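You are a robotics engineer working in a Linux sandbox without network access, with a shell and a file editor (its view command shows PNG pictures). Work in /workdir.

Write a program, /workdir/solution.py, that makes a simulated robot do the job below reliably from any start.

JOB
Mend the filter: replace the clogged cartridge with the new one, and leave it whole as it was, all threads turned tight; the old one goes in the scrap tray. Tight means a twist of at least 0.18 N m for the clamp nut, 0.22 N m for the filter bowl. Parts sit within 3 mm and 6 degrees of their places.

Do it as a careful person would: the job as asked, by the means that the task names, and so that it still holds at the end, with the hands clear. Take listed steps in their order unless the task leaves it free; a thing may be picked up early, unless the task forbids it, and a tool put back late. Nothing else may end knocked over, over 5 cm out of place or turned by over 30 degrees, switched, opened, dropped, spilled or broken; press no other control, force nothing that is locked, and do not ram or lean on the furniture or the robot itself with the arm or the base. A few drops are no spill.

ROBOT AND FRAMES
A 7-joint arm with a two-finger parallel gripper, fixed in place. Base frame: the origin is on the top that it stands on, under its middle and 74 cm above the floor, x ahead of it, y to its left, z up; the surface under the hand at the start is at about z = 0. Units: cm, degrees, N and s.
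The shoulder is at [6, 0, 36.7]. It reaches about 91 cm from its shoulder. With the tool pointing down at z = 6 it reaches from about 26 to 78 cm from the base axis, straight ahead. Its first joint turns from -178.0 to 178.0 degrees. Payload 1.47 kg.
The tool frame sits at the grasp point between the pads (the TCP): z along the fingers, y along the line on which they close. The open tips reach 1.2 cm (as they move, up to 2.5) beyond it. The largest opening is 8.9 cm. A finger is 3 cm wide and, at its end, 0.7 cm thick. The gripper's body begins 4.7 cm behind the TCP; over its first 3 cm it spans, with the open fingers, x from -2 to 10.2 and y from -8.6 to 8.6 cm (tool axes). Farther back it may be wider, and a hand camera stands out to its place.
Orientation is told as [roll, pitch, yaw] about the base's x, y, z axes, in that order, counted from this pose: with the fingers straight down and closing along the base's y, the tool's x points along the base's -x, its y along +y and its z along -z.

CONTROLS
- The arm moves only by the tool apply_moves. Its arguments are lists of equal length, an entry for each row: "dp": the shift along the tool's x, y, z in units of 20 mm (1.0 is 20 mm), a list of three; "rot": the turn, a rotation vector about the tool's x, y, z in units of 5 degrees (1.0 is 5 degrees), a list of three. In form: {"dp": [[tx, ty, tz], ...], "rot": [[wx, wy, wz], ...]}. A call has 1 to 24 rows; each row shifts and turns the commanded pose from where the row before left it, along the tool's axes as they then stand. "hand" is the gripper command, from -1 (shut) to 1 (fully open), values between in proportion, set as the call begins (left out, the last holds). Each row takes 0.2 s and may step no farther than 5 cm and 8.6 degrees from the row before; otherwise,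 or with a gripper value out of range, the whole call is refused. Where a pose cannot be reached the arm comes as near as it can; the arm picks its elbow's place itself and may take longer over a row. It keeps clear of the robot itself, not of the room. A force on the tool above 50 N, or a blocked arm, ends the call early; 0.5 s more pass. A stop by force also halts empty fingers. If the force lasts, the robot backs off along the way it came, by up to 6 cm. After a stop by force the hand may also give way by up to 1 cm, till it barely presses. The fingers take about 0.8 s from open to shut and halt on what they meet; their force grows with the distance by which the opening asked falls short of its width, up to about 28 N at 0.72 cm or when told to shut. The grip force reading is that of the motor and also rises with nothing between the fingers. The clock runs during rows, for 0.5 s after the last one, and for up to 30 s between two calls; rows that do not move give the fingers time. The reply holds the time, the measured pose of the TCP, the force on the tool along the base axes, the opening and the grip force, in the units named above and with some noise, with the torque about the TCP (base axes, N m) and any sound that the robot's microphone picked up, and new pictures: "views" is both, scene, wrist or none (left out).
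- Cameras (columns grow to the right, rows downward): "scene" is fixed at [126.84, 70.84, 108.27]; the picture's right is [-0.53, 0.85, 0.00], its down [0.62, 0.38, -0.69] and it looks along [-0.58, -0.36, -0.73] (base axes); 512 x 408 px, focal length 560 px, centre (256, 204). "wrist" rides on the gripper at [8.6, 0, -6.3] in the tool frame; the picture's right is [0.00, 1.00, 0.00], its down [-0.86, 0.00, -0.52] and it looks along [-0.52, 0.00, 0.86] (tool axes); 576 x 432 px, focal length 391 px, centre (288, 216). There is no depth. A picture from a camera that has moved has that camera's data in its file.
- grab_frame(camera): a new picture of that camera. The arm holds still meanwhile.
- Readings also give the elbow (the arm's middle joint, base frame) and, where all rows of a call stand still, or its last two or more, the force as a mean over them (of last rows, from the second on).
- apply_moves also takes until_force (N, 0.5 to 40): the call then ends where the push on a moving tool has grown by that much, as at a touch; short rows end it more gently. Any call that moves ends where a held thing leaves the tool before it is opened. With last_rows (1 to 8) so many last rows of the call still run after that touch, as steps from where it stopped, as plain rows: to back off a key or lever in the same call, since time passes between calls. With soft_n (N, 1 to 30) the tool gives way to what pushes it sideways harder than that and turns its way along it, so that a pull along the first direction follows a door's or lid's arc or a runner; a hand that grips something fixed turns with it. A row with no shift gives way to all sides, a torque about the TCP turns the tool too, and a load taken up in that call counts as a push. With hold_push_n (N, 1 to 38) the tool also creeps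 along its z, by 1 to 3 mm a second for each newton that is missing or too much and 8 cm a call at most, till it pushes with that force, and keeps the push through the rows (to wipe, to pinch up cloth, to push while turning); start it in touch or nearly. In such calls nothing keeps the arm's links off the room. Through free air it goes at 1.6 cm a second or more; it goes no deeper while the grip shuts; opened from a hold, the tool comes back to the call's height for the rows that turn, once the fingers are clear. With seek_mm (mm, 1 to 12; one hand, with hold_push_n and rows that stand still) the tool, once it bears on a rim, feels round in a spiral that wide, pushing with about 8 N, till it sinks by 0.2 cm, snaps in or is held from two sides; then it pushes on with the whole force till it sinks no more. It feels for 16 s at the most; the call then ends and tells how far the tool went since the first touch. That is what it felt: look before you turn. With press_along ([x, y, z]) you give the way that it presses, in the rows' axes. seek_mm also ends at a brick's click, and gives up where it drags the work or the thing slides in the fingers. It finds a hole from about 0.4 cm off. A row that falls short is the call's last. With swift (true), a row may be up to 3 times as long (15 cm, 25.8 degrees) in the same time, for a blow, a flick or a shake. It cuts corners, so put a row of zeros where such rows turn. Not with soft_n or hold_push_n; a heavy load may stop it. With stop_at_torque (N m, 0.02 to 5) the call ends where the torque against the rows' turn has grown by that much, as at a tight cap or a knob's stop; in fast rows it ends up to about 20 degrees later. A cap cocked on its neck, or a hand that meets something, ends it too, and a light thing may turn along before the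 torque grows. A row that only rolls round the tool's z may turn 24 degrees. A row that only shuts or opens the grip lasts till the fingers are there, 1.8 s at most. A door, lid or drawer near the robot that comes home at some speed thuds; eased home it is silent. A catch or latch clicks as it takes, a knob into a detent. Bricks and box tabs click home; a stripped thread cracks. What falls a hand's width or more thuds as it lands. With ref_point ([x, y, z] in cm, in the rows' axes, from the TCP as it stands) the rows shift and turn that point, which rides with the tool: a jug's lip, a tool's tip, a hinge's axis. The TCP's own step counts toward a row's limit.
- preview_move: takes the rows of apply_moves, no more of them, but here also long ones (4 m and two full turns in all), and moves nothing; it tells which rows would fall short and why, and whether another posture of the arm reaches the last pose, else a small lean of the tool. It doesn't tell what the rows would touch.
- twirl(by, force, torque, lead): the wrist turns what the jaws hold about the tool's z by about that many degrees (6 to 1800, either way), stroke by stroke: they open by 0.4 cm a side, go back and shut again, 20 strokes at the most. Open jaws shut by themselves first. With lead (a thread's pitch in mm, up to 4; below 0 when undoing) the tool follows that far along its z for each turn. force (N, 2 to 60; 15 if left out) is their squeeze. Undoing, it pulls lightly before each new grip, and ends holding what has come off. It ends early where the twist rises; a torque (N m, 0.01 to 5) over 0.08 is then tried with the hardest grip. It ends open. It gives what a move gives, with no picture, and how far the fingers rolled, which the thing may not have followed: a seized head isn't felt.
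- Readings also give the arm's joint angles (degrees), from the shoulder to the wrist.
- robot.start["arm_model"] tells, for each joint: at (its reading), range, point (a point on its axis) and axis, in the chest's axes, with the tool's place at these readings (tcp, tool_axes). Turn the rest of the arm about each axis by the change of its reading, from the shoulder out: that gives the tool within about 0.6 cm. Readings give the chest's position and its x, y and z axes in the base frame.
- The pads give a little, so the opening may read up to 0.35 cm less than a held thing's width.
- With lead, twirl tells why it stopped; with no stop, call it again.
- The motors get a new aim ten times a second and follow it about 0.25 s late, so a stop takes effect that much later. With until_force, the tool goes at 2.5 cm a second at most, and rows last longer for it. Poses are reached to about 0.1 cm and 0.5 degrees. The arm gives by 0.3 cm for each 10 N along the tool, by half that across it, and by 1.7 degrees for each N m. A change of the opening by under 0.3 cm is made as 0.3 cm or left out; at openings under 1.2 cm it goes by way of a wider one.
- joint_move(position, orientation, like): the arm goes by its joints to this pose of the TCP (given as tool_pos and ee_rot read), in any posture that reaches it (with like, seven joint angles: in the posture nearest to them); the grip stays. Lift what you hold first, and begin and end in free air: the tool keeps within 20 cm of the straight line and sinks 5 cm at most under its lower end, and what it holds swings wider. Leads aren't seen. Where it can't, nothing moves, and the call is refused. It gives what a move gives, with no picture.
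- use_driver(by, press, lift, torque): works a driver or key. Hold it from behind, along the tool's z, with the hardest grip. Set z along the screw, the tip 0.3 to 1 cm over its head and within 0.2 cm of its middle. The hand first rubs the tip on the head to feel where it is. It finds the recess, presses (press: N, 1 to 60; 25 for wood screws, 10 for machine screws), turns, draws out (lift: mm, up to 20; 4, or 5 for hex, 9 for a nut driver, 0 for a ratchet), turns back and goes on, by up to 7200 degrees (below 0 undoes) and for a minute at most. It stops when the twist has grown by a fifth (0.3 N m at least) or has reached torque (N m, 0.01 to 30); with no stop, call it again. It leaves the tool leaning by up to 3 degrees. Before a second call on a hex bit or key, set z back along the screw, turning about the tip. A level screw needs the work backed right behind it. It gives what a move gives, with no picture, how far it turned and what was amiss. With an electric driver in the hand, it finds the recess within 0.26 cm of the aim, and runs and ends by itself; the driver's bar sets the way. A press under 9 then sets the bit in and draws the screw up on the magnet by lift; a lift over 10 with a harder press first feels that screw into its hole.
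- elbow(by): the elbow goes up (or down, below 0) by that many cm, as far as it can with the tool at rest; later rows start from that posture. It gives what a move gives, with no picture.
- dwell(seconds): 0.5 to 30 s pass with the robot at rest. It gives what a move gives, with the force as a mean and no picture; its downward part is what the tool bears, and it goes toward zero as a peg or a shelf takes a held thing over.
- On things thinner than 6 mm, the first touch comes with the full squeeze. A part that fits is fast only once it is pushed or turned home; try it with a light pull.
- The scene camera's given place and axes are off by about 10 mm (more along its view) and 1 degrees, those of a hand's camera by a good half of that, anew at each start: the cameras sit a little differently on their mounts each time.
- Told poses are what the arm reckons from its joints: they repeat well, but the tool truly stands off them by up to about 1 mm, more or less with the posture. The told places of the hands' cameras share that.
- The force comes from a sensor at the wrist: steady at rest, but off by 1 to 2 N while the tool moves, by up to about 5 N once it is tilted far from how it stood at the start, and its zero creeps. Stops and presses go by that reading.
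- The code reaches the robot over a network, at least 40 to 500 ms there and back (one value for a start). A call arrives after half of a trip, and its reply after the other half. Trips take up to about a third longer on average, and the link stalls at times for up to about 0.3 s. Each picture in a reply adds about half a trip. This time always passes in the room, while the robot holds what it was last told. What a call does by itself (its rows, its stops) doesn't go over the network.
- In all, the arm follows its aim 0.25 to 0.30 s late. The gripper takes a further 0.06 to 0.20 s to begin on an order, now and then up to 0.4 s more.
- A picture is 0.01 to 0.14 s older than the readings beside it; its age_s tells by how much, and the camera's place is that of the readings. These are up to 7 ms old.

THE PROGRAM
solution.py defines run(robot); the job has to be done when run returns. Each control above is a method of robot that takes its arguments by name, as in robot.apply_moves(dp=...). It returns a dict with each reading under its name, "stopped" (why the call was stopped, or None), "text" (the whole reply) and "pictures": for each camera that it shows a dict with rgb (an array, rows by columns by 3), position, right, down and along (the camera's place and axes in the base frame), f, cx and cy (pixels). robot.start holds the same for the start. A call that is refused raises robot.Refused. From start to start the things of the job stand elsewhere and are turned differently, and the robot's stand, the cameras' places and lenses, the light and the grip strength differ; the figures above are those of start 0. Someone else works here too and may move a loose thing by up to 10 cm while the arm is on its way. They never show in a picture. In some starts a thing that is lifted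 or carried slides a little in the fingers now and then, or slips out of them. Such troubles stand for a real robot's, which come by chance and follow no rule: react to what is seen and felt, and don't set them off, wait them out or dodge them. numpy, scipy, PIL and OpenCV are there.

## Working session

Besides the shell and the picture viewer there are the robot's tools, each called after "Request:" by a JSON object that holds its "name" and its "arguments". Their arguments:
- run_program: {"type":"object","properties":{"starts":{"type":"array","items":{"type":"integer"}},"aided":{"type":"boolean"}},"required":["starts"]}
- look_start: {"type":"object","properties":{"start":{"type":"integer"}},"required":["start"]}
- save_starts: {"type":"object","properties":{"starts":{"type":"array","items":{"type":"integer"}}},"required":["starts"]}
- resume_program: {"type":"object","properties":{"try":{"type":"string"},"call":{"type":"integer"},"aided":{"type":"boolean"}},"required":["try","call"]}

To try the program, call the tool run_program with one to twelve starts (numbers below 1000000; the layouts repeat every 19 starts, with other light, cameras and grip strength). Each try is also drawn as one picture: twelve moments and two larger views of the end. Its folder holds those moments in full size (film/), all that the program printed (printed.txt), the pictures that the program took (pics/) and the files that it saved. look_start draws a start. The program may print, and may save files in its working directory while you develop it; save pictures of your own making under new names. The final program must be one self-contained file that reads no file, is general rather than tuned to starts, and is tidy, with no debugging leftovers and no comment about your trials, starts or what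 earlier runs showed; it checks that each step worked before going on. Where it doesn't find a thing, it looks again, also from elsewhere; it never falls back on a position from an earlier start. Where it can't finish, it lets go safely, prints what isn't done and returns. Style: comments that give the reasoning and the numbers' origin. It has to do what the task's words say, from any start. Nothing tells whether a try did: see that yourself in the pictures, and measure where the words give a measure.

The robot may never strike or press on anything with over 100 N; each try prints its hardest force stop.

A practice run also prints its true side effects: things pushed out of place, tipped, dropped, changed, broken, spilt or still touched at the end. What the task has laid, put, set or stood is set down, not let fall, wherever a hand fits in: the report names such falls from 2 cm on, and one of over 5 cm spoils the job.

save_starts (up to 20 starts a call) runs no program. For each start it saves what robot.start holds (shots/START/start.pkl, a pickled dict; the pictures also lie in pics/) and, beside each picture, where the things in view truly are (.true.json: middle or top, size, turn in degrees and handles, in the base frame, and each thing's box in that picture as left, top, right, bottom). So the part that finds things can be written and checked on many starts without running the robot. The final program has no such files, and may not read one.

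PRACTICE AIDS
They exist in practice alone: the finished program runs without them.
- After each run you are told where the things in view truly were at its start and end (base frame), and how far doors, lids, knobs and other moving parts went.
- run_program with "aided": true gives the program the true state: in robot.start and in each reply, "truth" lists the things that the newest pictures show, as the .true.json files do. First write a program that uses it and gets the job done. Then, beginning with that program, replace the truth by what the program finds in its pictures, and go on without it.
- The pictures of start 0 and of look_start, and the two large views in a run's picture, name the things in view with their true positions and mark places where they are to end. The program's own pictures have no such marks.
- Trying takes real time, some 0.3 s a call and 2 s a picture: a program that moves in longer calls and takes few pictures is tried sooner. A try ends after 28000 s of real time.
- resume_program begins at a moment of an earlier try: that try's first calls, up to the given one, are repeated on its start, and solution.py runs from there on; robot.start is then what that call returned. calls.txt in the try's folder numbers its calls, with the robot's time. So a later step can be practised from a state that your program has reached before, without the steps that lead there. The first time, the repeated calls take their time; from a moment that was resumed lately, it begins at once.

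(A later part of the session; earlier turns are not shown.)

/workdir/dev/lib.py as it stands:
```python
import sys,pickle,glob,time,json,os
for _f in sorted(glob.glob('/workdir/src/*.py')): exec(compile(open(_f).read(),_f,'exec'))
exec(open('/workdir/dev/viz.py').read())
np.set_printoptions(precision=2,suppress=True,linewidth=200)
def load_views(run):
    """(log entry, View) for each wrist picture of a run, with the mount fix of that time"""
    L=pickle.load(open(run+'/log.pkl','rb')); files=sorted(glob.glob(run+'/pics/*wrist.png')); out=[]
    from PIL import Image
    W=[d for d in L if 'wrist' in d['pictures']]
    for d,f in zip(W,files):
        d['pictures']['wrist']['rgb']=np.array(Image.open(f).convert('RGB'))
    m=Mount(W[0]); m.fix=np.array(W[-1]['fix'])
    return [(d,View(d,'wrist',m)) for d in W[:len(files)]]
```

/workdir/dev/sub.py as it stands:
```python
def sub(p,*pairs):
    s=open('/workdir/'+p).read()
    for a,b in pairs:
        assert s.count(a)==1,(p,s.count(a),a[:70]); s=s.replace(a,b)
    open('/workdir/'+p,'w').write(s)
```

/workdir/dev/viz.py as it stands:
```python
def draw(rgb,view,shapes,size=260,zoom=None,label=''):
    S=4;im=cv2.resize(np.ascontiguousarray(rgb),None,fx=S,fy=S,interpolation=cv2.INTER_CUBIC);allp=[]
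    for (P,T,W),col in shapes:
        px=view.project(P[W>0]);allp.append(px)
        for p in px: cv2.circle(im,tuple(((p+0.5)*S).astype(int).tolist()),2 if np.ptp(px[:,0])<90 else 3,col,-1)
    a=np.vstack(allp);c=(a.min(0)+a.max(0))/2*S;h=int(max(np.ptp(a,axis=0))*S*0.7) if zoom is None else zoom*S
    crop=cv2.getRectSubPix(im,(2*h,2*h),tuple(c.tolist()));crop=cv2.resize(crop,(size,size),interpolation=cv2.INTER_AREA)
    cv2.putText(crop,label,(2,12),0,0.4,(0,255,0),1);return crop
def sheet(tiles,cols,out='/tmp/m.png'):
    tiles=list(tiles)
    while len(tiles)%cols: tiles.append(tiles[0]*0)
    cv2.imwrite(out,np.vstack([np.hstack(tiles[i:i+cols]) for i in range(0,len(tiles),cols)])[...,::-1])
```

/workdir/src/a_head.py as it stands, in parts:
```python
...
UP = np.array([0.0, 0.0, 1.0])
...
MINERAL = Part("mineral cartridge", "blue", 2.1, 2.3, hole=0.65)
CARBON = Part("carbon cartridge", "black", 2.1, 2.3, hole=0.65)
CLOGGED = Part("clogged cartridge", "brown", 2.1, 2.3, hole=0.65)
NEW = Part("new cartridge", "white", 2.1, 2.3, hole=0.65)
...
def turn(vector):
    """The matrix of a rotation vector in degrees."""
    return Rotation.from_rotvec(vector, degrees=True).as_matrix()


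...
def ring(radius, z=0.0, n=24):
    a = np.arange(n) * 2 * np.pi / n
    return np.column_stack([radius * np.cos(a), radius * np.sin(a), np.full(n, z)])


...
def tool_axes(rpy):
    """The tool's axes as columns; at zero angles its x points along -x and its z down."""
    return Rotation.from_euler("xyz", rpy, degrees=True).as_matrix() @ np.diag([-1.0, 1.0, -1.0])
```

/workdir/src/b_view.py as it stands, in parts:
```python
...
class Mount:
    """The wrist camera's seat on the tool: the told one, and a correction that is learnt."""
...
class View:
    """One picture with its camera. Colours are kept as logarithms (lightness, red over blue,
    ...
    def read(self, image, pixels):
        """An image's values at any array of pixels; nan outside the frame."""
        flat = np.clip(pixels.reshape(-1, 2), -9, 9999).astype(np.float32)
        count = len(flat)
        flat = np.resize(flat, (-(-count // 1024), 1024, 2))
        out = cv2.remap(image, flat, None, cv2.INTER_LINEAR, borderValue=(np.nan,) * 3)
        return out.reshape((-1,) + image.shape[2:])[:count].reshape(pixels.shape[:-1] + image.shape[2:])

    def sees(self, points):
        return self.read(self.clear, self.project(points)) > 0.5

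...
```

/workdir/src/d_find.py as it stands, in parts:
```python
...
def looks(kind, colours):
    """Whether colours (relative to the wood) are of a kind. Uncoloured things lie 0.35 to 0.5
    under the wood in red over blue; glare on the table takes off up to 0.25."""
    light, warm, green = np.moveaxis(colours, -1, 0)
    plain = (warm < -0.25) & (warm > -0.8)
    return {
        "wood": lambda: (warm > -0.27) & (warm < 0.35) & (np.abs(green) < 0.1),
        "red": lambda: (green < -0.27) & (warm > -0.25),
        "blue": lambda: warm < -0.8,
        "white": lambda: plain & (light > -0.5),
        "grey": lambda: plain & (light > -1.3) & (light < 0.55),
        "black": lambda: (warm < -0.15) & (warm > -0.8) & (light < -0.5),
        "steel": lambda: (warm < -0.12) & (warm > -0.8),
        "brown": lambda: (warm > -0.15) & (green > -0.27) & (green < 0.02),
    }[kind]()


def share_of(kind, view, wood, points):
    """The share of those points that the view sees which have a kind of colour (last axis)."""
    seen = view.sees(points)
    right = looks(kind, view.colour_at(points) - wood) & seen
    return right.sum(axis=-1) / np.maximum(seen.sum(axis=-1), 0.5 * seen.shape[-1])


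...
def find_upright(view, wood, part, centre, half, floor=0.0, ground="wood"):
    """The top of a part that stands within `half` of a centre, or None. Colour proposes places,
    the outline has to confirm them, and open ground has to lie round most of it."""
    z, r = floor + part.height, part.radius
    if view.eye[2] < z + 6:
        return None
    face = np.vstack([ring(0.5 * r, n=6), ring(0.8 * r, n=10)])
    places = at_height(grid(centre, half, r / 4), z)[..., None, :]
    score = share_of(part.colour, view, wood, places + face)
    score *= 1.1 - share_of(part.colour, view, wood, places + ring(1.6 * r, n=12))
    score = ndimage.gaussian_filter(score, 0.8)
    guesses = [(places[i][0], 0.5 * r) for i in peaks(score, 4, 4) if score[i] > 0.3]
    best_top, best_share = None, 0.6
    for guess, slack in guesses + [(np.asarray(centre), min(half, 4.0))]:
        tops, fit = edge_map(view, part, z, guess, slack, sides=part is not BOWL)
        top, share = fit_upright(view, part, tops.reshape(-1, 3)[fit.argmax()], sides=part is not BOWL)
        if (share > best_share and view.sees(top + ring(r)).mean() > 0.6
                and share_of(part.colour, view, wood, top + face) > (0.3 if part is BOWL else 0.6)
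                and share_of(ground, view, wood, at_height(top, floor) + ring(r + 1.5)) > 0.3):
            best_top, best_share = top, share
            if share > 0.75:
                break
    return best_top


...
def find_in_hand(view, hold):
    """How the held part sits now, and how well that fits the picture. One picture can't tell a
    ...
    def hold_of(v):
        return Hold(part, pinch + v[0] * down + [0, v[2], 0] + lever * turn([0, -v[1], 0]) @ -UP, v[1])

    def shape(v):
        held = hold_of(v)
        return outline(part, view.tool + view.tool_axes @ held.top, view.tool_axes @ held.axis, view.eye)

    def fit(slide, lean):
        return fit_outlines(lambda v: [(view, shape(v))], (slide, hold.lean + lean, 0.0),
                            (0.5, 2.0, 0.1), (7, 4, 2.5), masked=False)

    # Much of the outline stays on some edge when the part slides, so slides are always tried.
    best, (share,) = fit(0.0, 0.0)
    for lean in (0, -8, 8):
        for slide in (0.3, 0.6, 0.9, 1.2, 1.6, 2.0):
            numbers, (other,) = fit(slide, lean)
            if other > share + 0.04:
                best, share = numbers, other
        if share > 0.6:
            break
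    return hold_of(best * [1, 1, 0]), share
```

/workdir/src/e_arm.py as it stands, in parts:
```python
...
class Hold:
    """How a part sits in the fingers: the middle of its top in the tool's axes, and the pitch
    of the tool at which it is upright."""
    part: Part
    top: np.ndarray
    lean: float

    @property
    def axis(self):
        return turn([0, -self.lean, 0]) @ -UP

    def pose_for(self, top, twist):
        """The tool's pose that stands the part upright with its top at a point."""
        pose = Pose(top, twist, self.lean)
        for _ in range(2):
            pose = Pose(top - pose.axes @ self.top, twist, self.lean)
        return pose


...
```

```bash
cd /workdir && python - <<'E'
exec(open('/workdir/dev/sub.py').read())
sub('src/d_find.py',
('''    under the wood in red over blue; glare on the table takes off up to 0.25."""''',
 '''    under the wood in red over blue; glare on the table takes off up to 0.25, and makes even
    black plastic as light as the wood."""'''),
('''(warm < -0.25) & (warm > -0.8)
''','''(warm < -0.25) & (warm > -0.75)
'''),
('warm < -0.8,','warm < -0.7,'),
('plain & (light > -0.5),','plain & (light > -0.4),'),
('plain & (light > -1.3) & (light < 0.55),','plain & (light > -1.3) & (light < 0.7),'),
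('(warm < -0.15) & (warm > -0.8) & (light < -0.5),','plain & (light < 0.2),'),
('''        if (share > best_share and view.sees(top + ring(r)).mean() > 0.6
                and share_of(part.colour, view, wood, top + face) > (0.3 if part is BOWL else 0.6)
''','''        coloured = share_of(part.colour, view, wood, top + face) > (0.3 if part is BOWL else 0.6)
        beyond_doubt = share > 0.88 and np.linalg.norm(top[:2] - centre[:2]) < 1.0
        if (share > best_share and view.sees(top + ring(r)).mean() > 0.6 and (coloured or beyond_doubt)
'''),
('''        return Hold(part, pinch + v[0] * down + [0, v[2], 0] + lever * turn([0, -v[1], 0]) @ -UP, v[1])
''','''        top = pinch + v[0] * down + [0, v[2], 0] + lever * turn([0, -v[1], 0]) @ -UP
        return Hold(part, top, v[1], hold.slid + v[0])
'''),
('''    # Much of the outline stays on some edge when the part slides, so slides are always tried.
    best, (share,) = fit(0.0, 0.0)
    for lean in (0, -8, 8):
        for slide in (0.3, 0.6, 0.9, 1.2, 1.6, 2.0):
            numbers, (other,) = fit(slide, lean)
            if other > share + 0.04:
                best, share = numbers, other
''','''    # Much of the outline stays on some edge when the part slides, so slides are always tried,
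    # back to the first hold too. A longer one has to fit better to be believed.
    best, (share,) = fit(0.0, 0.0)
    for lean in (0, -8, 8):
        for slide in np.arange(-hold.slid, 1.9, 0.3):
            numbers, (other,) = fit(slide, lean)
            if other - 0.08 * abs(numbers[0]) > share - 0.08 * abs(best[0]) + 0.01:
                best, share = numbers, other
'''))
sub('src/e_arm.py',
('''    """How a part sits in the fingers: the middle of its top in the tool's axes, and the pitch
    of the tool at which it is upright."""
    part: Part
    top: np.ndarray
    lean: float
''','''    """How a part sits in the fingers: the middle of its top in the tool's axes, the pitch of the
    tool at which it is upright, and how far it seems to have slid since it was gripped."""
    part: Part
    top: np.ndarray
    lean: float
    slid: float = 0.0
'''))
E
cat > dev/t_inhand.py <<'E'
exec(open('dev/lib.py').read())
if os.environ.get('PATCH'): exec(open(os.environ['PATCH']).read())
PARTS={p.name:p for p in (BOWL,NUT,MINERAL,CARBON,NEW,CLOGGED)}
only=os.environ.get('ONLY','')
cache='/tmp/inhand_%s.pkl'%'_'.join(sys.argv[1:])
if not os.path.exists(cache):
    C=[]
    for run in sum((sorted(glob.glob('runs/%s_*'%k)) for k in sys.argv[1:]),[]):
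        for o,v in load_views(run):
            if not o['hold'] or abs(o['hold'][2])>2: continue
            t=[t for t in o['truth'] if t['name']==o['hold'][0]]
            if t: C.append((run,o,v.mount.fix.copy(),v.mount.place,v.mount.axes,v.tool_axes.T@(np.array(t[0]['centre'])+UP*t[0]['size'][2]/2-v.tool),t[0]['tilt']))
    pickle.dump(C,open(cache,'wb'))
C=pickle.load(open(cache,'rb'));rng=np.random.default_rng(0);E={}
for run,o,fix,place,axes,true,tilt in C:
    p=PARTS[o['hold'][0]]
    if only not in p.name: continue
    m=Mount(o);m.fix,m.place,m.axes=fix,place,axes;v=View(o,'wrist',m)
    for back in (0,rng.uniform(0.35,1.0)):
        h,s=find_in_hand(v,Hold(p,true*[1,0,1]-[0,0,back],0.0))
        e=h.top-true;E.setdefault((p.name,back>0),[]).append((e[0],e[2],h.lean,s))
        if abs(e[2])>0.3 or s<0.45: print(run[5:],o['n'],p.name[:9],'back %.1f err %.2f lean %.1f share %.2f z %.1f'%(back,e[2],h.lean,s,v.tool[2]))
for k,v in E.items(): v=np.array(v);print(k,len(v),v.mean(0),v.std(0))
E
time ONLY=bowl python dev/t_inhand.py 019 021 | tail -50
```

```text
019_start11 36 filter bo back 0.9 err -0.61 lean -1.9 share 0.69 z 12.5
019_start11 38 filter bo back 0.9 err -0.45 lean -1.3 share 0.66 z 23.3
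019_start15 37 filter bo back 0.9 err -0.86 lean -0.2 share 0.76 z 12.9
019_start15 42 filter bo back 0.9 err -0.37 lean 0.6 share 0.74 z 11.7
019_start2 37 filter bo back 0.5 err -0.38 lean 0.6 share 0.82 z 23.3
019_start8 41 filter bo back 0.8 err -0.38 lean -1.3 share 0.76 z 11.7
021_start10 63 filter bo back 1.0 err -0.36 lean -0.2 share 0.81 z 23.4
021_start11 68 filter bo back 0.6 err -0.42 lean -1.0 share 0.62 z 12.1
021_start12 62 filter bo back 0.6 err -0.45 lean -1.8 share 0.84 z 12.5
021_start12 64 filter bo back 0.9 err -0.36 lean -2.2 share 0.76 z 23.2
021_start12 66 filter bo back 0.5 err -0.33 lean -1.1 share 0.80 z 12.2
021_start14 66 filter bo back 0.0 err 0.53 lean 0.7 share 0.70 z 23.2
021_start14 69 filter bo back 0.0 err -0.35 lean -3.7 share 0.68 z 12.6
021_start14 69 filter bo back 0.5 err -0.54 lean -4.9 share 0.64 z 12.6
021_start16 59 filter bo back 0.7 err -0.49 lean -2.3 share 0.73 z 12.5
021_start16 61 filter bo back 0.5 err -0.40 lean -1.5 share 0.84 z 23.4
021_start18 86 filter bo back 1.0 err -0.35 lean -2.2 share 0.75 z 12.4
021_start18 403 filter bo back 0.7 err -0.38 lean -2.3 share 0.69 z 22.8
021_start5 420 filter bo back 0.7 err -0.30 lean 0.1 share 0.85 z 22.9
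021_start6 62 filter bo back 0.6 err -0.45 lean -1.5 share 0.76 z 23.2
('filter bowl', False) 87 [-0.01 -0.   -0.1   0.77] [0.05 0.1  0.87 0.07]
('filter bowl', True) 87 [-0.07 -0.21 -0.94  0.8 ] [0.08 0.15 1.02 0.08]
real	1m20.825s
user	1m19.561s
sys	0m1.348s
```

```bash
cd /workdir && ls && wc -l src/*.py && cat src/a_head.py src/e_arm.py
```

```text
dev
pics
runs
shots
solution.py
src
start0
   87 src/a_head.py
  236 src/b_view.py
   57 src/c_cal.py
  147 src/d_find.py
  180 src/e_arm.py
  189 src/f_room.py
  569 src/g_job.py
 1465 total
"""Mend the shower filter: swap the clogged cartridge for the new one.

The filter is a stack of cartridges on an upright rod, held by a clamp nut and covered by a
screw-on bowl. The robot takes it apart from the top, parks the sound parts on bare table, lays
the clogged cartridge in the scrap tray and builds the stack up again on the new one.

Units: cm, degrees and N, in the base frame unless said otherwise; the table top is z = 0.
"""
from contextlib import suppress
from copy import copy
from dataclasses import dataclass

import cv2
import numpy as np
from scipy import ndimage
from scipy.optimize import least_squares
from scipy.spatial.transform import Rotation

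UP = np.array([0.0, 0.0, 1.0])
ARM_AXIS = np.array([6.0, 0.0])         # the arm's first joint turns about this upright line


@dataclass(frozen=True)
class Part:
    """A round part of the filter, by its measured size."""
    name: str
    colour: str
    radius: float
    height: float
    hole: float = 0.0       # radius of the bore
    fillet: float = 0.0     # radius of the rounded top edge
    grip: float = 0.45      # height of the TCP over the top; the fingers reach 2.3 cm below it
    lead: float = 0.0       # pitch of its thread in mm
    turns: float = 0.0      # turns from the thread's start to tight
    torque: float = 0.0     # twist to tighten with, N m: two thirds more than the job asks for


BOWL = Part("filter bowl", "steel", 2.9, 9.9, fillet=0.4, grip=-2.3, lead=2.0, turns=3.0, torque=0.37)
NUT = Part("clamp nut", "grey", 1.38, 1.4, hole=0.4, grip=1.2, lead=1.25, turns=6.4, torque=0.30)
MINERAL = Part("mineral cartridge", "blue", 2.1, 2.3, hole=0.65)
CARBON = Part("carbon cartridge", "black", 2.1, 2.3, hole=0.65)
CLOGGED = Part("clogged cartridge", "brown", 2.1, 2.3, hole=0.65)
NEW = Part("new cartridge", "white", 2.1, 2.3, hole=0.65)
TRAY = Part("scrap tray", "red", 8.5, 2.2)
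FILTER = Part("filter's foot", "black", 6.5, 3.5)       # with its ports; it is screwed to the table

# Heights on the filter: the tops of the seated bowl and nut, the rod's end and the stack's seat.
BOWL_TOP, NUT_TOP, ROD_TOP, SEAT = 13.3, 12.7, 12.45, 4.4
LOWEST_OVER_ROD = 8.1       # the palm meets the rod's end with the TCP at 7.8
TRAY_FLOOR = 0.4
STROKE = 250.0              # one turn of the hand, well inside the last joint's 350 degrees
STRAY = 10.0                # how far someone else may move a loose thing


def unit(v):
    return v / np.linalg.norm(v, axis=-1, keepdims=True)


def turn(vector):
    """The matrix of a rotation vector in degrees."""
    return Rotation.from_rotvec(vector, degrees=True).as_matrix()


def direction(radians):
    return np.array([np.cos(radians), np.sin(radians)])


def ring(radius, z=0.0, n=24):
    a = np.arange(n) * 2 * np.pi / n
    return np.column_stack([radius * np.cos(a), radius * np.sin(a), np.full(n, z)])


def grid(centre, half, step):
    """A square of points (x, y) round a centre, rows along y."""
    g = np.arange(-half, half + step / 2, step)
    return np.stack(np.meshgrid(g + centre[0], g + centre[1]), axis=-1)


def at_height(xy, z):
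    xy = np.asarray(xy, float)[..., :2]
    return np.concatenate([xy, np.full(xy.shape[:-1] + (1,), float(z))], axis=-1)


def tool_axes(rpy):
    """The tool's axes as columns; at zero angles its x points along -x and its z down."""
    return Rotation.from_euler("xyz", rpy, degrees=True).as_matrix() @ np.diag([-1.0, 1.0, -1.0])


# ---------------------------------------------------------------------------------------------
# Moving the arm
# ---------------------------------------------------------------------------------------------

class Mishap(Exception):
    """A step went wrong in a way that a fresh look and another try may mend."""


class Crowded(Mishap):
    """The parked bowl stands where the hand has to go."""


class CannotFinish(Exception):
    """The job has to be left as it is."""


def bearing(point):
    return np.degrees(np.arctan2(point[1] - ARM_AXIS[1], point[0] - ARM_AXIS[0]))


def distance_out(point):
    return np.linalg.norm(np.asarray(point)[..., :2] - ARM_AXIS, axis=-1)


@dataclass(frozen=True)
class Pose:
    """A pose of the tool. At twist 0 the camera is on the side away from the arm, and the twist
    is close to the last joint's angle. Pitch swings the fingers towards the camera's side."""
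    position: np.ndarray
    twist: float = 0.0
    pitch: float = 0.0

    @property
    def axes(self):
        return tool_axes([0, 0, bearing(self.position) - 180 - self.twist]) @ turn([0, self.pitch, 0])

    def raised(self, by):
        return Pose(self.position + by * UP, self.twist, self.pitch)

    def at(self, z):
        return self.raised(z - self.position[2])

    def overreach(self):
        """How far outward the pose lies beyond reach. The wrist's centre is 24.7 cm behind the
        TCP and 7.6 cm off the tool's axis; upper arm and forearm span 64.9 cm from the shoulder,
        of which 63.6 are used so that the elbow never locks."""
        back = -24.7 * self.axes[:, 2]
        outward = at_height(direction(np.radians(bearing(self.position))), 0)
        wrist = self.position + back - 7.6 * unit(outward - back * (outward @ back) / 24.7 ** 2)
        return distance_out(wrist) - np.sqrt(max(63.6 ** 2 - (wrist[2] - 36.7) ** 2, 0.0))

    def within_reach(self):
        outward = at_height(direction(np.radians(bearing(self.position))), 0)
        return Pose(self.position - max(self.overreach(), 0.0) * outward, self.twist, self.pitch)


@dataclass(frozen=True)
class Hold:
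    """How a part sits in the fingers: the middle of its top in the tool's axes, the pitch of the
    tool at which it is upright, and how far it seems to have slid since it was gripped."""
    part: Part
    top: np.ndarray
    lean: float
    slid: float = 0.0

    @property
    def axis(self):
        return turn([0, -self.lean, 0]) @ -UP

    def pose_for(self, top, twist):
        """The tool's pose that stands the part upright with its top at a point."""
        pose = Pose(top, twist, self.lean)
        for _ in range(2):
            pose = Pose(top - pose.axes @ self.top, twist, self.lean)
        return pose


class Arm:
    """The robot's controls in terms of poses. Every move starts from the measured pose."""

    def __init__(self, robot):
        self.robot, self.reply, self.hold = robot, robot.start, None

    @property
    def position(self):
        return np.array(self.reply["tool_pos"], float)

    @property
    def opening(self):
        return self.reply["gripper_width"]

    @property
    def pose(self):
        axes = tool_axes(self.reply["ee_rot"])
        twist = bearing(self.position) - 180 - np.degrees(np.arctan2(-axes[0, 1], axes[1, 1]))
        twist += 360 * round((self.reply["joint angles"][6] - twist) / 360)
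        return Pose(self.position, twist, np.degrees(np.arctan2(axes[2, 0], -axes[2, 2])))

    def call(self, control, **arguments):
        """Use a control; gives why it stopped ('' if it ran to its end)."""
        try:
            self.reply = getattr(self.robot, control)(**arguments)
        except self.robot.Refused as refusal:
            raise Mishap(f"a move was refused: {refusal}") from refusal
        if self.hold and self.opening < 2 * self.hold.part.radius - 0.6:
            part, self.hold = self.hold.part, None
            raise Mishap(f"the {part.name} slipped out of the fingers")
        return self.reply["stopped"] or ""

    def rest(self, rows=1, **options):
        return self.call("apply_moves", dp=[[0, 0, 0]] * rows, rot=[[0, 0, 0]] * rows, **options)

    def open_to(self, opening):
        self.hold = None
        self.rest(3, hand=float(np.clip(opening / 4.45 - 1, -1, 1)))    # 8.9 cm from -1 to 1

    def follow(self, poses, **options):
        """One row for each pose. True if nothing stopped the arm."""
        position, axes = self.position, tool_axes(self.reply["ee_rot"])
        shifts, turns = [], []
        for pose in poses:
            shifts.append((axes.T @ (pose.position - position) / 2).tolist())
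            turns.append((Rotation.from_matrix(axes.T @ pose.axes).as_rotvec(degrees=True) / 5).tolist())
            position, axes = pose.position, pose.axes
        for k in range(0, len(shifts), 24):
            if self.call("apply_moves", dp=shifts[k:k + 24], rot=turns[k:k + 24], **options):
                return False
        return True

    def line(self, goal, step=2.5, **options):
        """Go straight to a pose, `step` cm and at most 7 degrees a row."""
        start = self.pose
        shift = goal.position - start.position
        swing = abs(goal.twist - start.twist) + abs(goal.pitch - start.pitch)
        swing += abs(bearing(goal.position) - bearing(start.position))
        count = int(np.ceil(max(np.linalg.norm(shift) / step, swing / 7, 1)))
        return self.follow([Pose(start.position + t * shift, start.twist + t * (goal.twist - start.twist),
                                 start.pitch + t * (goal.pitch - start.pitch))
                            for t in np.arange(1, count + 1) / count], **options)

    def roll(self, by, rise=0.0, **options):
        """Turn about the tool's own axis, clockwise as seen from above; gives why it stopped."""
        count = int(np.ceil(abs(by) / 15))
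        return self.call("apply_moves", dp=[[0, 0, -rise / 2 / count]] * count,
                         rot=[[0, 0, by / 5 / count]] * count, **options)

    def comes_up(self):
        """Pull lightly: True if the held thing follows. What is fast stops the hand within 0.4 cm."""
        return self.line(self.pose.raised(0.9), 0.1, until_force=9)

    def check_arrival(self, goal):
        if np.linalg.norm(goal.position - self.position) > 0.8:
            raise Mishap("the arm did not get to where it was sent")

    def move(self, goal, step=2.5):
        """A straight move through free air."""
        self.line(goal, step)
        self.check_arrival(goal)

    def settle(self, goal):
        """Move, then take out what is left: a move ends up to 1 mm and 0.5 degrees off."""
        for _ in range(3):
            self.move(goal, 1.5)
            lean = np.degrees(np.linalg.norm(tool_axes(self.reply["ee_rot"])[:, 2] - goal.axes[:, 2]))
            if np.linalg.norm(goal.position - self.position) < 0.06 and lean < 0.35:
                return

    def feel_down(self, goal, step=0.5):
        """Lower the held thing to a pose, or till something bears it (then True). It may only
        have brushed an edge, so a stop counts when a second one comes at the same height."""
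        for _ in range(6):
            before = self.position[2]
            if self.line(goal, step, until_force=5):
                return False
            if before - self.position[2] < 0.12:
                break
            step = min(step, 0.15)
        return True
```

```bash
cd /workdir && cat src/g_job.py
```

```text
# ---------------------------------------------------------------------------------------------
# The job
# ---------------------------------------------------------------------------------------------

def grip_pose(part, top, twist, pitch=0.0):
    """The pose that puts the pads' middle (1.4 cm past the TCP) on an upright part's axis. A
    pitched hand stays higher, as the fingertips' corners then dip towards the table."""
    pinch = top + (part.grip - 1.4 + 1.2 * abs(np.sin(np.radians(pitch)))) * UP
    return Pose(pinch - 1.4 * Pose(pinch, twist, pitch).axes[:, 2], twist, pitch)


def open_width(part):
    """An opening that leaves 1.4 cm on each side of a part."""
    return 2 * part.radius + 2.9


def release_width(part):
    """An opening that leaves 0.8 cm on each side of a part."""
    return 2 * part.radius + 1.6


class Job:
    def __init__(self, robot):
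        self.arm, self.mount = Arm(robot), Mount(robot.start)
        self.calibration = self.room = self.wood = None
        self.fitted = {BOWL: BOWL_TOP, NUT: NUT_TOP}    # what is on the filter, by its top's height
        self.undone = {CLOGGED, NEW}                    # what is not yet where it has to end

    # ---- looking and getting about ----

    def look(self):
        self.arm.rest(views="wrist")
        view, hold = View(self.arm.reply, "wrist", self.mount), self.arm.hold
        if hold:
            top, axis = view.tool + view.tool_axes @ hold.top, view.tool_axes @ hold.axis
            view.blank(outline(hold.part, top, axis, view.eye)[0], 12)
        return view

    def shape(self):
        return hand_points(self.arm.opening, self.arm.hold)

    def go(self, goal):
        goal = goal.within_reach()
        self.arm.follow(self.room.way(self.arm.pose, goal, self.shape()))
        self.arm.check_arrival(goal)

    def over_filter(self, z, twist):
        return Pose(at_height(self.room.centre, z), twist)

    def twist_at_filter(self):
        """A twist for working on the filter, with room for the hand at its lowest."""
        return self.room.best_twist(lambda twist: self.over_filter(LOWEST_OVER_ROD, twist),
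                                    hand_points(open_width(NEW)), self.arm.pose.twist, [FILTER]).twist

    # ---- getting to know the place ----

    def find_filter(self):
        """Go over the filter, as the scene camera or else the wrist camera shows it. At 38 cm
        the fingers clear the leaflet even where a joint move dips."""
        self.arm.open_to(8.9)
        self.arm.move(self.arm.pose.at(max(38.0, self.arm.position[2])))
        for twist in (None, 0.0, 110.0, -110.0):
            if twist is not None:
                self.arm.move(Pose(self.arm.position, twist))
            self.arm.rest(views="both")
            for view in (View(self.arm.reply, "scene"), View(self.arm.reply, "wrist", self.mount)):
                wood = wood_colour(view.colour_at(at_height(grid(ARM_AXIS, 70, 2), 0)))
                for place in filter_places(view, wood)[:2]:
                    self.calibration = Calibration(self.mount, place)
                    with suppress(Mishap):
                        # Elbow up and over the line to the hand: the posture with most room.
                        self.arm.call("joint_move", position=[*place, 38.0],
                                      orientation=[0, 0, bearing(place) % 360 - 180],
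                                      like=[bearing(place), 0, 0, 105, 0, 75, 0])
                        # The scene camera's pose is off by enough to shift a place by 5 cm.
                        if self.calibration.add(self.look(), BOWL, BOWL_TOP, 8.0):
                            return
        raise CannotFinish("the filter was not found")

    def survey(self):
        """Look round from over the filter: that calibrates the camera and maps the table."""
        self.find_filter()
        views = [self.calibration.sights[0][0]]
        for twist in (65.0, 130.0, -65.0, -130.0):
            self.arm.move(Pose(at_height(self.calibration.centre, 37.0), twist))
            views.append(self.look())
            self.calibration.add(views[-1], BOWL, BOWL_TOP, 3.0)
        # Near views, some off to the side, tell a shift of the camera from a turn of it.
        for twist, aside in ((-110.0, (0, 0)), (-10.0, (-3, 3)), (-10.0, (2.5, -3.5)), (75.0, (0, 0))):
            pose = Pose(at_height(self.calibration.centre, 20.0), twist)
            self.arm.move(Pose(pose.position + pose.axes @ [*aside, 0], twist))
            self.calibration.add(self.look(), BOWL, BOWL_TOP, 2.0)
        if np.sum(self.calibration.scatter() < 0.25) < 6:
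            raise CannotFinish("the pictures of the filter do not agree on its place")
        centre = self.calibration.centre
        self.room = Room(centre)
        self.wood = wood_colour(np.array([v.colour_at(at_height(grid(centre, 14, 1), 0)) for v in views]))
        for view in views:
            view.seat()
            self.room.take_in(view, self.wood)
        self.room.tray = self.search(TRAY, views)
        self.room.tops[NEW] = self.search(NEW, views)
        for view in views:      # once more, now that these two are known and no longer litter
            self.room.take_in(view, self.wood)

    def spot(self, thing, view, centre, half):
        """Find the tray or a loose part within `half` of a centre. The other known things are
        blanked out, so that none is taken for it; the bowl's top may show in front of low ones."""
        if thing is TRAY:
            return find_tray(view, self.wood, centre, half + 9)
        others = self.room.posts([thing])
        return find_upright(view.without(others[others[:, 3] > thing.height - 3]), self.wood, thing, centre, half)

    def search(self, thing, views=()):
        """Find the tray or a loose part anywhere: in the views given, and then in new ones from
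        over the filter and from farther along the table."""
        centre = self.room.centre
        for view in views:
            found = self.spot(thing, view, centre, 45)
            if found is not None:
                return found
        for aside in (0.0, 25.0, -25.0):
            out = direction(np.radians(bearing(centre) + aside)) * distance_out(centre)
            for twist in (0.0, 120.0, -120.0):
                self.go(Pose(at_height(ARM_AXIS + out, 37.0), twist))
                view = self.look()
                self.room.take_in(view, self.wood)
                found = self.spot(thing, view, view.tool, 40)
                if found is not None:
                    return found
        raise CannotFinish(f"the {thing.name} was not found")

    def locate(self, part):
        """Go over a loose part and see it from there, wherever it has got to."""
        for _ in range(4):
            top = self.room.tops[part]
            self.go(self.plan_grip(part, top).at(top[2] + 15))
            view = self.look()
            seen = self.spot(part, view, top, STRAY + 4)
            if seen is not None:
                self.room.tops[part] = seen
                self.room.take_in(view, self.wood)
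                return
            self.room.tops[part] = self.search(part)
        raise CannotFinish(f"the {part.name} is not where it seems to be")

    def bowl_stayed(self, pose, shape):
        """Before the hand goes low where the parked bowl may have been moved to, look for the
        bowl, from high enough to see its top. False if it stands elsewhere now."""
        gap = self.room.bowl_gap(pose, shape)
        if gap < 0.8:
            raise Crowded("the bowl stands in the hand's way")
        if gap > STRAY:
            return True
        before = self.room.tops[BOWL]
        self.go(pose.at(24.0))
        if self.spot(BOWL, self.look(), before, 1.0) is None:
            self.locate(BOWL)
        return np.linalg.norm(self.room.tops[BOWL] - before) < 1.0

    # ---- taking a part from the table ----

    def plan_grip(self, part, top):
        """An upright grip with room for the hand; for a far part, the least pitch that reaches."""
        if grip_pose(part, top, 0.0).overreach() <= 0:
            return self.room.best_twist(lambda twist: grip_pose(part, top, twist),
                                        hand_points(open_width(part)), self.arm.pose.twist, [part])
        poses = [grip_pose(part, top, 0.0, pitch) for pitch in np.arange(5.0, 46.0, 5.0)]
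        return next((pose for pose in poses if pose.overreach() <= 0), poses[-1])

    def pick(self, part):
        """Grip a part on the table and lift it. It is looked at from above, from just over it
        and between the fingers, since it may be moved at any time."""
        self.arm.open_to(open_width(part))
        for _ in range(10):
            self.locate(part)
            grip = self.plan_grip(part, self.room.tops[part])
            if grip.overreach() > 0.8:
                raise CannotFinish(f"the {part.name} is out of reach")
            if (part is BOWL or self.bowl_stayed(grip, self.shape())) and self.close_in(part, grip):
                return
        raise CannotFinish(f"the {part.name} could not be picked up")

    def close_in(self, part, grip):
        # Two looks in a row have to agree, with the fingertips 2.7 cm over the part.
        top = self.room.tops[part]
        self.go(grip.at(self.arm.position[2]))
        for count in range(4):
            self.arm.move(grip.at(top[2] + 5.0))
            view = self.look()
            before, top = top, self.spot(part, view, top, 7)
            if top is None:
                return False
            self.room.tops[part] = top
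            self.room.take_in(view, self.wood)
            if np.linalg.norm(top - before) > 1.5:
                return False
            grip = grip_pose(part, top, grip.twist, grip.pitch)
            if count and np.linalg.norm(top - before) < 0.15:
                break
        else:
            return False
        self.arm.move(grip.at(top[2] + 4.0))
        if self.arm.line(grip, 1.0, until_force=5):
            self.arm.settle(grip)
            seen, share = fit_upright(self.look(), part, top, reaches=(10, 5, 2.5))
            if share > 0.4 and np.linalg.norm(seen - top) < 0.3:
                if self.shut_on(part, top):
                    del self.room.tops[part]
                    self.arm.move(self.arm.pose.raised(3.0), 1.0)
                    return True
                self.arm.open_to(open_width(part))
        self.arm.move(self.arm.pose.at(top[2] + 5.0), 1.0)
        return False

    def shut_on(self, part, top):
        """Shut the fingers on an upright part; True if they stop at its width (the pads give 0.35 cm)."""
        self.arm.rest(3, hand=-1.0)
        if not -0.4 < self.arm.opening - 2 * part.radius < 0.25:
            return False
        pose = self.arm.pose
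        offset = pose.axes.T @ (top - pose.position)
        self.arm.hold = Hold(part, offset * [1, 0, 1], pose.pitch if abs(pose.pitch) > 2 else 0.0)
        return True

    def check_hold(self):
        """Look at the held part and follow it if it has slid. Gives the view."""
        view = self.look()
        hold, share = find_in_hand(view, self.arm.hold)
        if share > 0.45:
            # A lean within the fit's own scatter is left alone.
            lean = hold.lean if abs(hold.lean - self.arm.hold.lean) > 5 else self.arm.hold.lean
            moved = np.linalg.norm(hold.top - self.arm.hold.top) > 0.2 or lean == hold.lean
            self.arm.hold = Hold(hold.part, hold.top if moved else self.arm.hold.top, lean)
        return view

    # ---- setting a part down ----

    def pose_to_set(self, top, skip=()):
        """The pose that stands the held part at a point, with room for the hand to open."""
        hold = self.arm.hold
        if abs(hold.lean) > 4:
            return hold.pose_for(top, 0.0)
        return self.room.best_twist(lambda twist: hold.pose_for(top, twist),
                                    hand_points(open_width(hold.part)), self.arm.pose.twist, skip)

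    def set_down(self, top, twist):
        """Lower the held part till the ground bears it, let go and rise clear of it."""
        part = self.arm.hold.part
        goal = self.arm.hold.pose_for(top, twist)
        self.arm.move(goal.raised(3.0), 1.5)
        borne = self.arm.feel_down(goal.raised(0.5)) or self.arm.feel_down(goal.raised(-0.8), 0.12)
        if not borne or self.arm.position[2] > goal.position[2] + 1.2:
            self.arm.move(goal.raised(4.0), 1.0)
            self.room.bad_spots.append(top)
            raise Mishap(f"the {part.name} met no ground at the height expected")
        self.arm.open_to(release_width(part))
        self.arm.move(self.arm.pose.at(top[2] + 5.0), 1.5)

    def park(self):
        """Stand the held part on a spot that is seen to be bare."""
        part = self.arm.hold.part
        for attempt in range(6):
            top = at_height(self.room.parking_place(part), part.height)
            pose = self.pose_to_set(top)
            if self.bowl_stayed(pose, hand_points(release_width(part))):
                self.go(pose.raised(4.5))
                self.room.take_in(self.check_hold(), self.wood)
                # Where spot after spot looks taken, glare is likelier: the touch then decides.
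                if self.room.litter_distance(top) > part.radius + 2 or attempt > 2:
                    break
        else:
            raise Mishap(f"no spot was found for the {part.name}")
        self.set_down(top, pose.twist)
        seen = self.spot(part, self.look(), top, 5)
        self.room.tops[part] = top if seen is None else seen

    def scrap(self):
        """Lay the held cartridge in the tray, looking at the tray again on the way down."""
        part = self.arm.hold.part
        for height in (13.0, 5.0, 5.0, 5.0, 5.0, 5.0):
            middle = self.room.tray[0]
            # Up to 2 cm off the middle still leaves the fingers room: towards the easier reach.
            out = distance_out(middle)
            top = at_height(middle + unit(middle - ARM_AXIS) * np.clip(np.clip(out, 23, 69) - out, -2, 2),
                            TRAY_FLOOR + part.height)
            pose = self.pose_to_set(top, [TRAY])
            if not self.bowl_stayed(pose, hand_points(release_width(part))):
                continue
            self.go(pose.raised(height))
            view = self.check_hold()
            tray = self.spot(TRAY, view, middle, STRAY + 2)
            self.room.tray = tray or self.search(TRAY)
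            self.room.take_in(view, self.wood)
            if tray and height < 6 and np.linalg.norm(tray[0] - middle) < 1.0:
                break
        else:
            raise Mishap("the tray is not where it seemed to be")
        self.set_down(top, pose.twist)
        self.arm.open_to(8.9)
        for rise in (6.0, 5.0):
            self.arm.move(self.arm.pose.raised(rise))
            if find_upright(self.look(), self.wood, part, top, 3, TRAY_FLOOR, "red") is not None:
                self.undone.remove(part)
                return
        print(f"The {part.name} was set down in the tray, but is not seen there")

    # ---- taking the filter apart ----

    def look_at_filter(self):
        shape = hand_points(open_width(NEW))
        self.bowl_stayed(self.over_filter(LOWEST_OVER_ROD, self.twist_at_filter()), shape)
        self.go(self.over_filter(18.0, self.twist_at_filter()))
        return self.look()

    def top_cartridge(self, z):
        """Which cartridge lies uppermost, by the colour of its face at height z."""
        face = at_height(self.room.centre, z) + ring(1.6)
        view = self.look_at_filter()
        for twist in (90.0, -90.0, 0.0):
            shares = {p: share_of(p.colour, view, self.wood, face) for p in (MINERAL, CARBON, CLOGGED)}
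            part = max(shares, key=shares.get)
            if shares[part] > 0.4 and find_on_rod(view, part, self.room.centre, z) is not None:
                return part
            self.go(self.over_filter(20.0, twist))
            view = self.look()
        raise CannotFinish("the stack is not as the leaflet shows it")

    def grip_on_filter(self, part, twist):
        return self.over_filter(max(self.fitted[part] + part.grip, LOWEST_OVER_ROD), twist)

    def take_off(self, part):
        """Take a part off the filter, unscrewing it if it has a thread, and lift it clear."""
        self.arm.open_to(open_width(part))
        view = self.look_at_filter()
        grip = self.grip_on_filter(part, self.arm.pose.twist)
        self.arm.settle(grip.at(max(17.0, grip.position[2] + 2.5)))
        if not self.arm.line(grip, 1.0, until_force=5):
            raise Mishap(f"something is in the way of the {part.name}")
        self.arm.settle(grip)
        if part is NUT and self.fitted[NUT] == NUT_TOP:
            # Seen from this near, the nut pins down the camera's seat for the small parts.
            self.calibration.add(view, NUT, NUT_TOP, 1.0)
            self.calibration.add(self.look(), NUT, NUT_TOP, 0.7)
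        self.undone.add(part)
        if part.lead:
            self.unscrew(part)
        else:
            self.grip_fitted(part)
        del self.fitted[part]
        self.check_hold()
        self.lift_clear()

    def grip_fitted(self, part):
        if not self.shut_on(part, at_height(self.room.centre, self.fitted[part])):
            raise Mishap(f"the {part.name} was not gripped")

    def wind_back(self, part, twist):
        """Turn the open hand round a threaded part, and centre it there afresh."""
        self.arm.open_to(release_width(part))
        if abs(twist - self.arm.pose.twist) > 30:
            self.arm.roll(twist - self.arm.pose.twist)
        self.arm.settle(self.grip_on_filter(part, twist))

    def unscrew(self, part):
        """Undo a thread stroke by stroke till a light pull lifts the part. Twirl, with its harder
        grip, only breaks it loose: it would let go of a part that has just come off."""
        tight = self.fitted[part] in (BOWL_TOP, NUT_TOP)
        rise = part.lead / 10 * STROKE / 360
        for _ in range(int(part.turns * 360 / STROKE) + 6):
            if tight:
                self.arm.call("twirl", by=-150, force=40, lead=-part.lead)
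            self.wind_back(part, STROKE / 2)
            self.grip_fitted(part)
            tight = bool(self.arm.roll(-STROKE, rise, stop_at_torque=part.torque))
            if not tight:
                self.fitted[part] += rise
                if self.arm.comes_up():
                    return
        raise CannotFinish(f"the {part.name} does not come off")

    def lift_clear(self):
        """Lift the held part till its foot is 3 cm over the stack, allowing for any slide."""
        for _ in range(3):
            hold = self.arm.hold
            clear = hold.pose_for(at_height(self.room.centre, NUT_TOP + 3.0 + hold.part.height), 0.0).position[2]
            if self.arm.position[2] > clear - 0.6:
                return
            self.arm.move(self.arm.pose.at(clear), 1.0)
            self.check_hold()

    # ---- putting it together ----

    def line_up(self, foot, twist):
        """Hold the part upright on the filter's axis with its foot at a height."""
        top = at_height(self.room.centre, foot + self.arm.hold.part.height)
        self.go(self.arm.hold.pose_for(top + 1.5 * UP, twist))
        self.check_hold()
        self.arm.settle(self.arm.hold.pose_for(top, twist))

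    def check_seated(self, part, z):
        """Draw the hand back and see that the part lies at its height, to within the 0.3 cm that
        one picture can tell and the 0.3 cm that it may be off."""
        self.arm.open_to(open_width(part))
        self.arm.move(self.arm.pose.at(18.0), 1.5)
        for swing in (0.0, 60.0, 60.0):
            self.arm.move(self.over_filter(18.0, self.arm.pose.twist - np.copysign(swing, self.arm.pose.twist)))
            top = find_on_rod(self.look(), part, self.room.centre, z)
            if top is not None and abs(top[2] - z) < (0.3 if part is BOWL else 0.55):
                self.fitted[part] = z
                self.undone.remove(part)
                return
        raise Mishap(f"the {part.name} is not seen on its seat")

    def slide_on(self, z):
        """Slide the held cartridge down the rod till its top is at z."""
        part = self.arm.hold.part
        self.bowl_stayed(self.over_filter(LOWEST_OVER_ROD, self.twist_at_filter()), hand_points(open_width(part)))
        self.line_up(ROD_TOP + 1.0, self.twist_at_filter())
        goal = self.arm.hold.pose_for(at_height(self.room.centre, z), self.arm.pose.twist)
        lowest = max(goal.position[2] - 0.5, LOWEST_OVER_ROD - 0.1)
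        for _ in range(3):
            if not self.arm.feel_down(self.arm.pose.at(max(goal.position[2] + 0.5, lowest))):
                self.arm.feel_down(self.arm.pose.at(lowest), 0.12)
            if self.arm.position[2] - goal.position[2] < 1.2:
                return self.check_seated(part, z)
            # It bears on the rod's end or shoulder: feel round for the bore.
            self.arm.rest(3, hold_push_n=6, seek_mm=4)
        raise Mishap(f"the {part.name} does not go on the rod")

    def start_thread(self, z):
        """Set the held nut or bowl on its thread and turn it in till a light pull shows it caught."""
        part = self.arm.hold.part
        start = at_height(self.room.centre, z + part.turns * part.lead / 10)
        self.line_up((NUT_TOP if part is BOWL else ROD_TOP) + 1.0, -135.0)
        for attempt in range(3):
            goal = self.arm.hold.pose_for(start, self.arm.pose.twist)
            if not self.arm.feel_down(self.arm.pose.at(goal.position[2] + 0.7)):
                self.arm.feel_down(self.arm.pose.at(goal.position[2] - 0.6), 0.12)
            if attempt or self.arm.position[2] - goal.position[2] > 0.2:
                self.arm.rest(3, hold_push_n=6, seek_mm=3)
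            if abs(self.arm.position[2] - goal.position[2]) > 1.0:
                break
            self.arm.call("apply_moves", dp=[[0, 0, 0]] * 20, rot=[[0, 0, 0]] * 2 + [[0, 0, 3]] * 18, hold_push_n=5)
            if not self.arm.comes_up():
                self.fitted[part] = start[2] - 0.75 * part.lead / 10
                return
            self.arm.settle(self.arm.hold.pose_for(start + UP, -135.0))
        raise Mishap(f"the {part.name} does not catch on its thread")

    def tighten(self, part):
        """Turn on in small steps; True once the wrist, at rest, bears the part's torque."""
        zero = self.arm.reply["wrist_torque"][2]
        self.grip_fitted(part)
        for _ in range(24):
            self.arm.roll(2.0)
            if self.arm.reply["wrist_torque"][2] - zero >= part.torque:
                return True
        return False

    def screw_on(self, z):
        """Screw the held nut or bowl on and turn it tight, with its top at z."""
        part = self.arm.hold.part
        self.start_thread(z)
        self.wind_back(part, 0.0)
        for _ in range(8):
            seated = "rose" in self.arm.call("twirl", by=900, force=30, torque=0.25, lead=part.lead)
            rolled = self.arm.reply["fingers rolled"]
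            self.fitted[part] = max(z, self.fitted[part] - rolled / 360 * part.lead / 10)
            self.wind_back(part, 0.0)
            if seated and self.tighten(part):
                return self.check_seated(part, z)
            self.arm.open_to(release_width(part))
        raise Mishap(f"the {part.name} does not come tight")

    # ---- the whole ----

    def recover(self, part, seat):
        """After a mishap, get the hand empty and clear, and learn where the part has got to."""
        at_filter = np.linalg.norm(self.arm.position[:2] - self.room.centre) < 3
        if self.arm.hold and not (at_filter and part in self.fitted):
            if at_filter:
                self.lift_clear()
            return self.park()
        lost_at = self.arm.position
        self.arm.open_to(open_width(part))
        self.arm.move(self.arm.pose.at(max(lost_at[2] + 2, 18.0)), 1.5)
        if part in self.room.tops:
            return
        if at_filter or part in self.fitted:
            view = self.look_at_filter()
            self.fitted.pop(part, None)
            for z in np.arange(seat, seat + 1.3 if part.lead else ROD_TOP + part.height + 0.5, 0.6):
                top = find_on_rod(view, part, self.room.centre, z)
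                if top is not None and share_of(part.colour, view, self.wood, top + ring(0.7 * part.radius)) > 0.3:
                    self.fitted[part] = top[2]
                    return
        self.room.tops[part] = at_height(lost_at, part.height)

    def shift(self, part, seat, deliver):
        """Take a part from wherever it is and deliver it; `seat` is its top's height on the filter."""
        trouble = None
        for _ in range(7):
            try:
                if trouble:
                    self.recover(part, seat)
                if isinstance(trouble, Crowded):
                    self.shift(BOWL, BOWL_TOP, self.park)
                trouble = None
                if part in self.fitted:
                    self.take_off(part)
                else:
                    self.pick(part)
                if abs(self.arm.hold.lean) < 4 or deliver == self.park:
                    return deliver()
                self.park()     # held aslant: stand it down within easy reach and take it afresh
            except Mishap as mishap:
                print(f"Trying again: {mishap}")
                trouble = mishap
        raise CannotFinish(f"the {part.name} could not be put in its place")

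    def mend(self):
        self.survey()
        # A far cartridge is fetched first: if that fails, the filter is still whole.
        if grip_pose(NEW, self.room.tops[NEW], 0.0).overreach() > 0:
            self.shift(NEW, SEAT + NEW.height, self.park)
        self.shift(BOWL, BOWL_TOP, self.park)
        self.shift(NUT, NUT_TOP, self.park)
        sound = []
        for level in (3, 2, 1):
            z = SEAT + level * NEW.height
            part = self.top_cartridge(z)
            self.fitted[part] = z
            if part is CLOGGED:
                break
            self.shift(part, z, self.park)
            sound.insert(0, (part, z))
        else:
            raise CannotFinish("no clogged cartridge was found")
        self.shift(CLOGGED, z, self.scrap)
        for part, seat in [(NEW, z)] + sound:
            self.shift(part, seat, lambda: self.slide_on(seat))
        for part, seat in ((NUT, NUT_TOP), (BOWL, BOWL_TOP)):
            self.shift(part, seat, lambda: self.screw_on(seat))

    def withdraw(self):
        """Leave with the hand empty and clear: what is still held is stood on the table, or
        failing that on whatever lies under it."""
        with suppress(Mishap, CannotFinish):
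            if self.arm.hold and self.arm.hold.part not in self.fitted:
                self.lift_clear()
                self.park()
        with suppress(Mishap):
            if self.arm.hold and self.arm.hold.part not in self.fitted:
                self.arm.feel_down(self.arm.pose.at(2.0))
            self.arm.open_to(max(self.arm.opening, open_width(NEW)) + 1.5)
            self.arm.move(self.arm.pose.at(max(self.arm.position[2], 30.0)).within_reach(), 1.5)


def run(robot):
    job = Job(robot)
    try:
        job.mend()
    except (Mishap, CannotFinish) as trouble:
        print(f"Stopped: {trouble}")
    job.withdraw()
    if job.undone:
        print("Not done, or not confirmed:", ", ".join(sorted(part.name for part in job.undone)))
```

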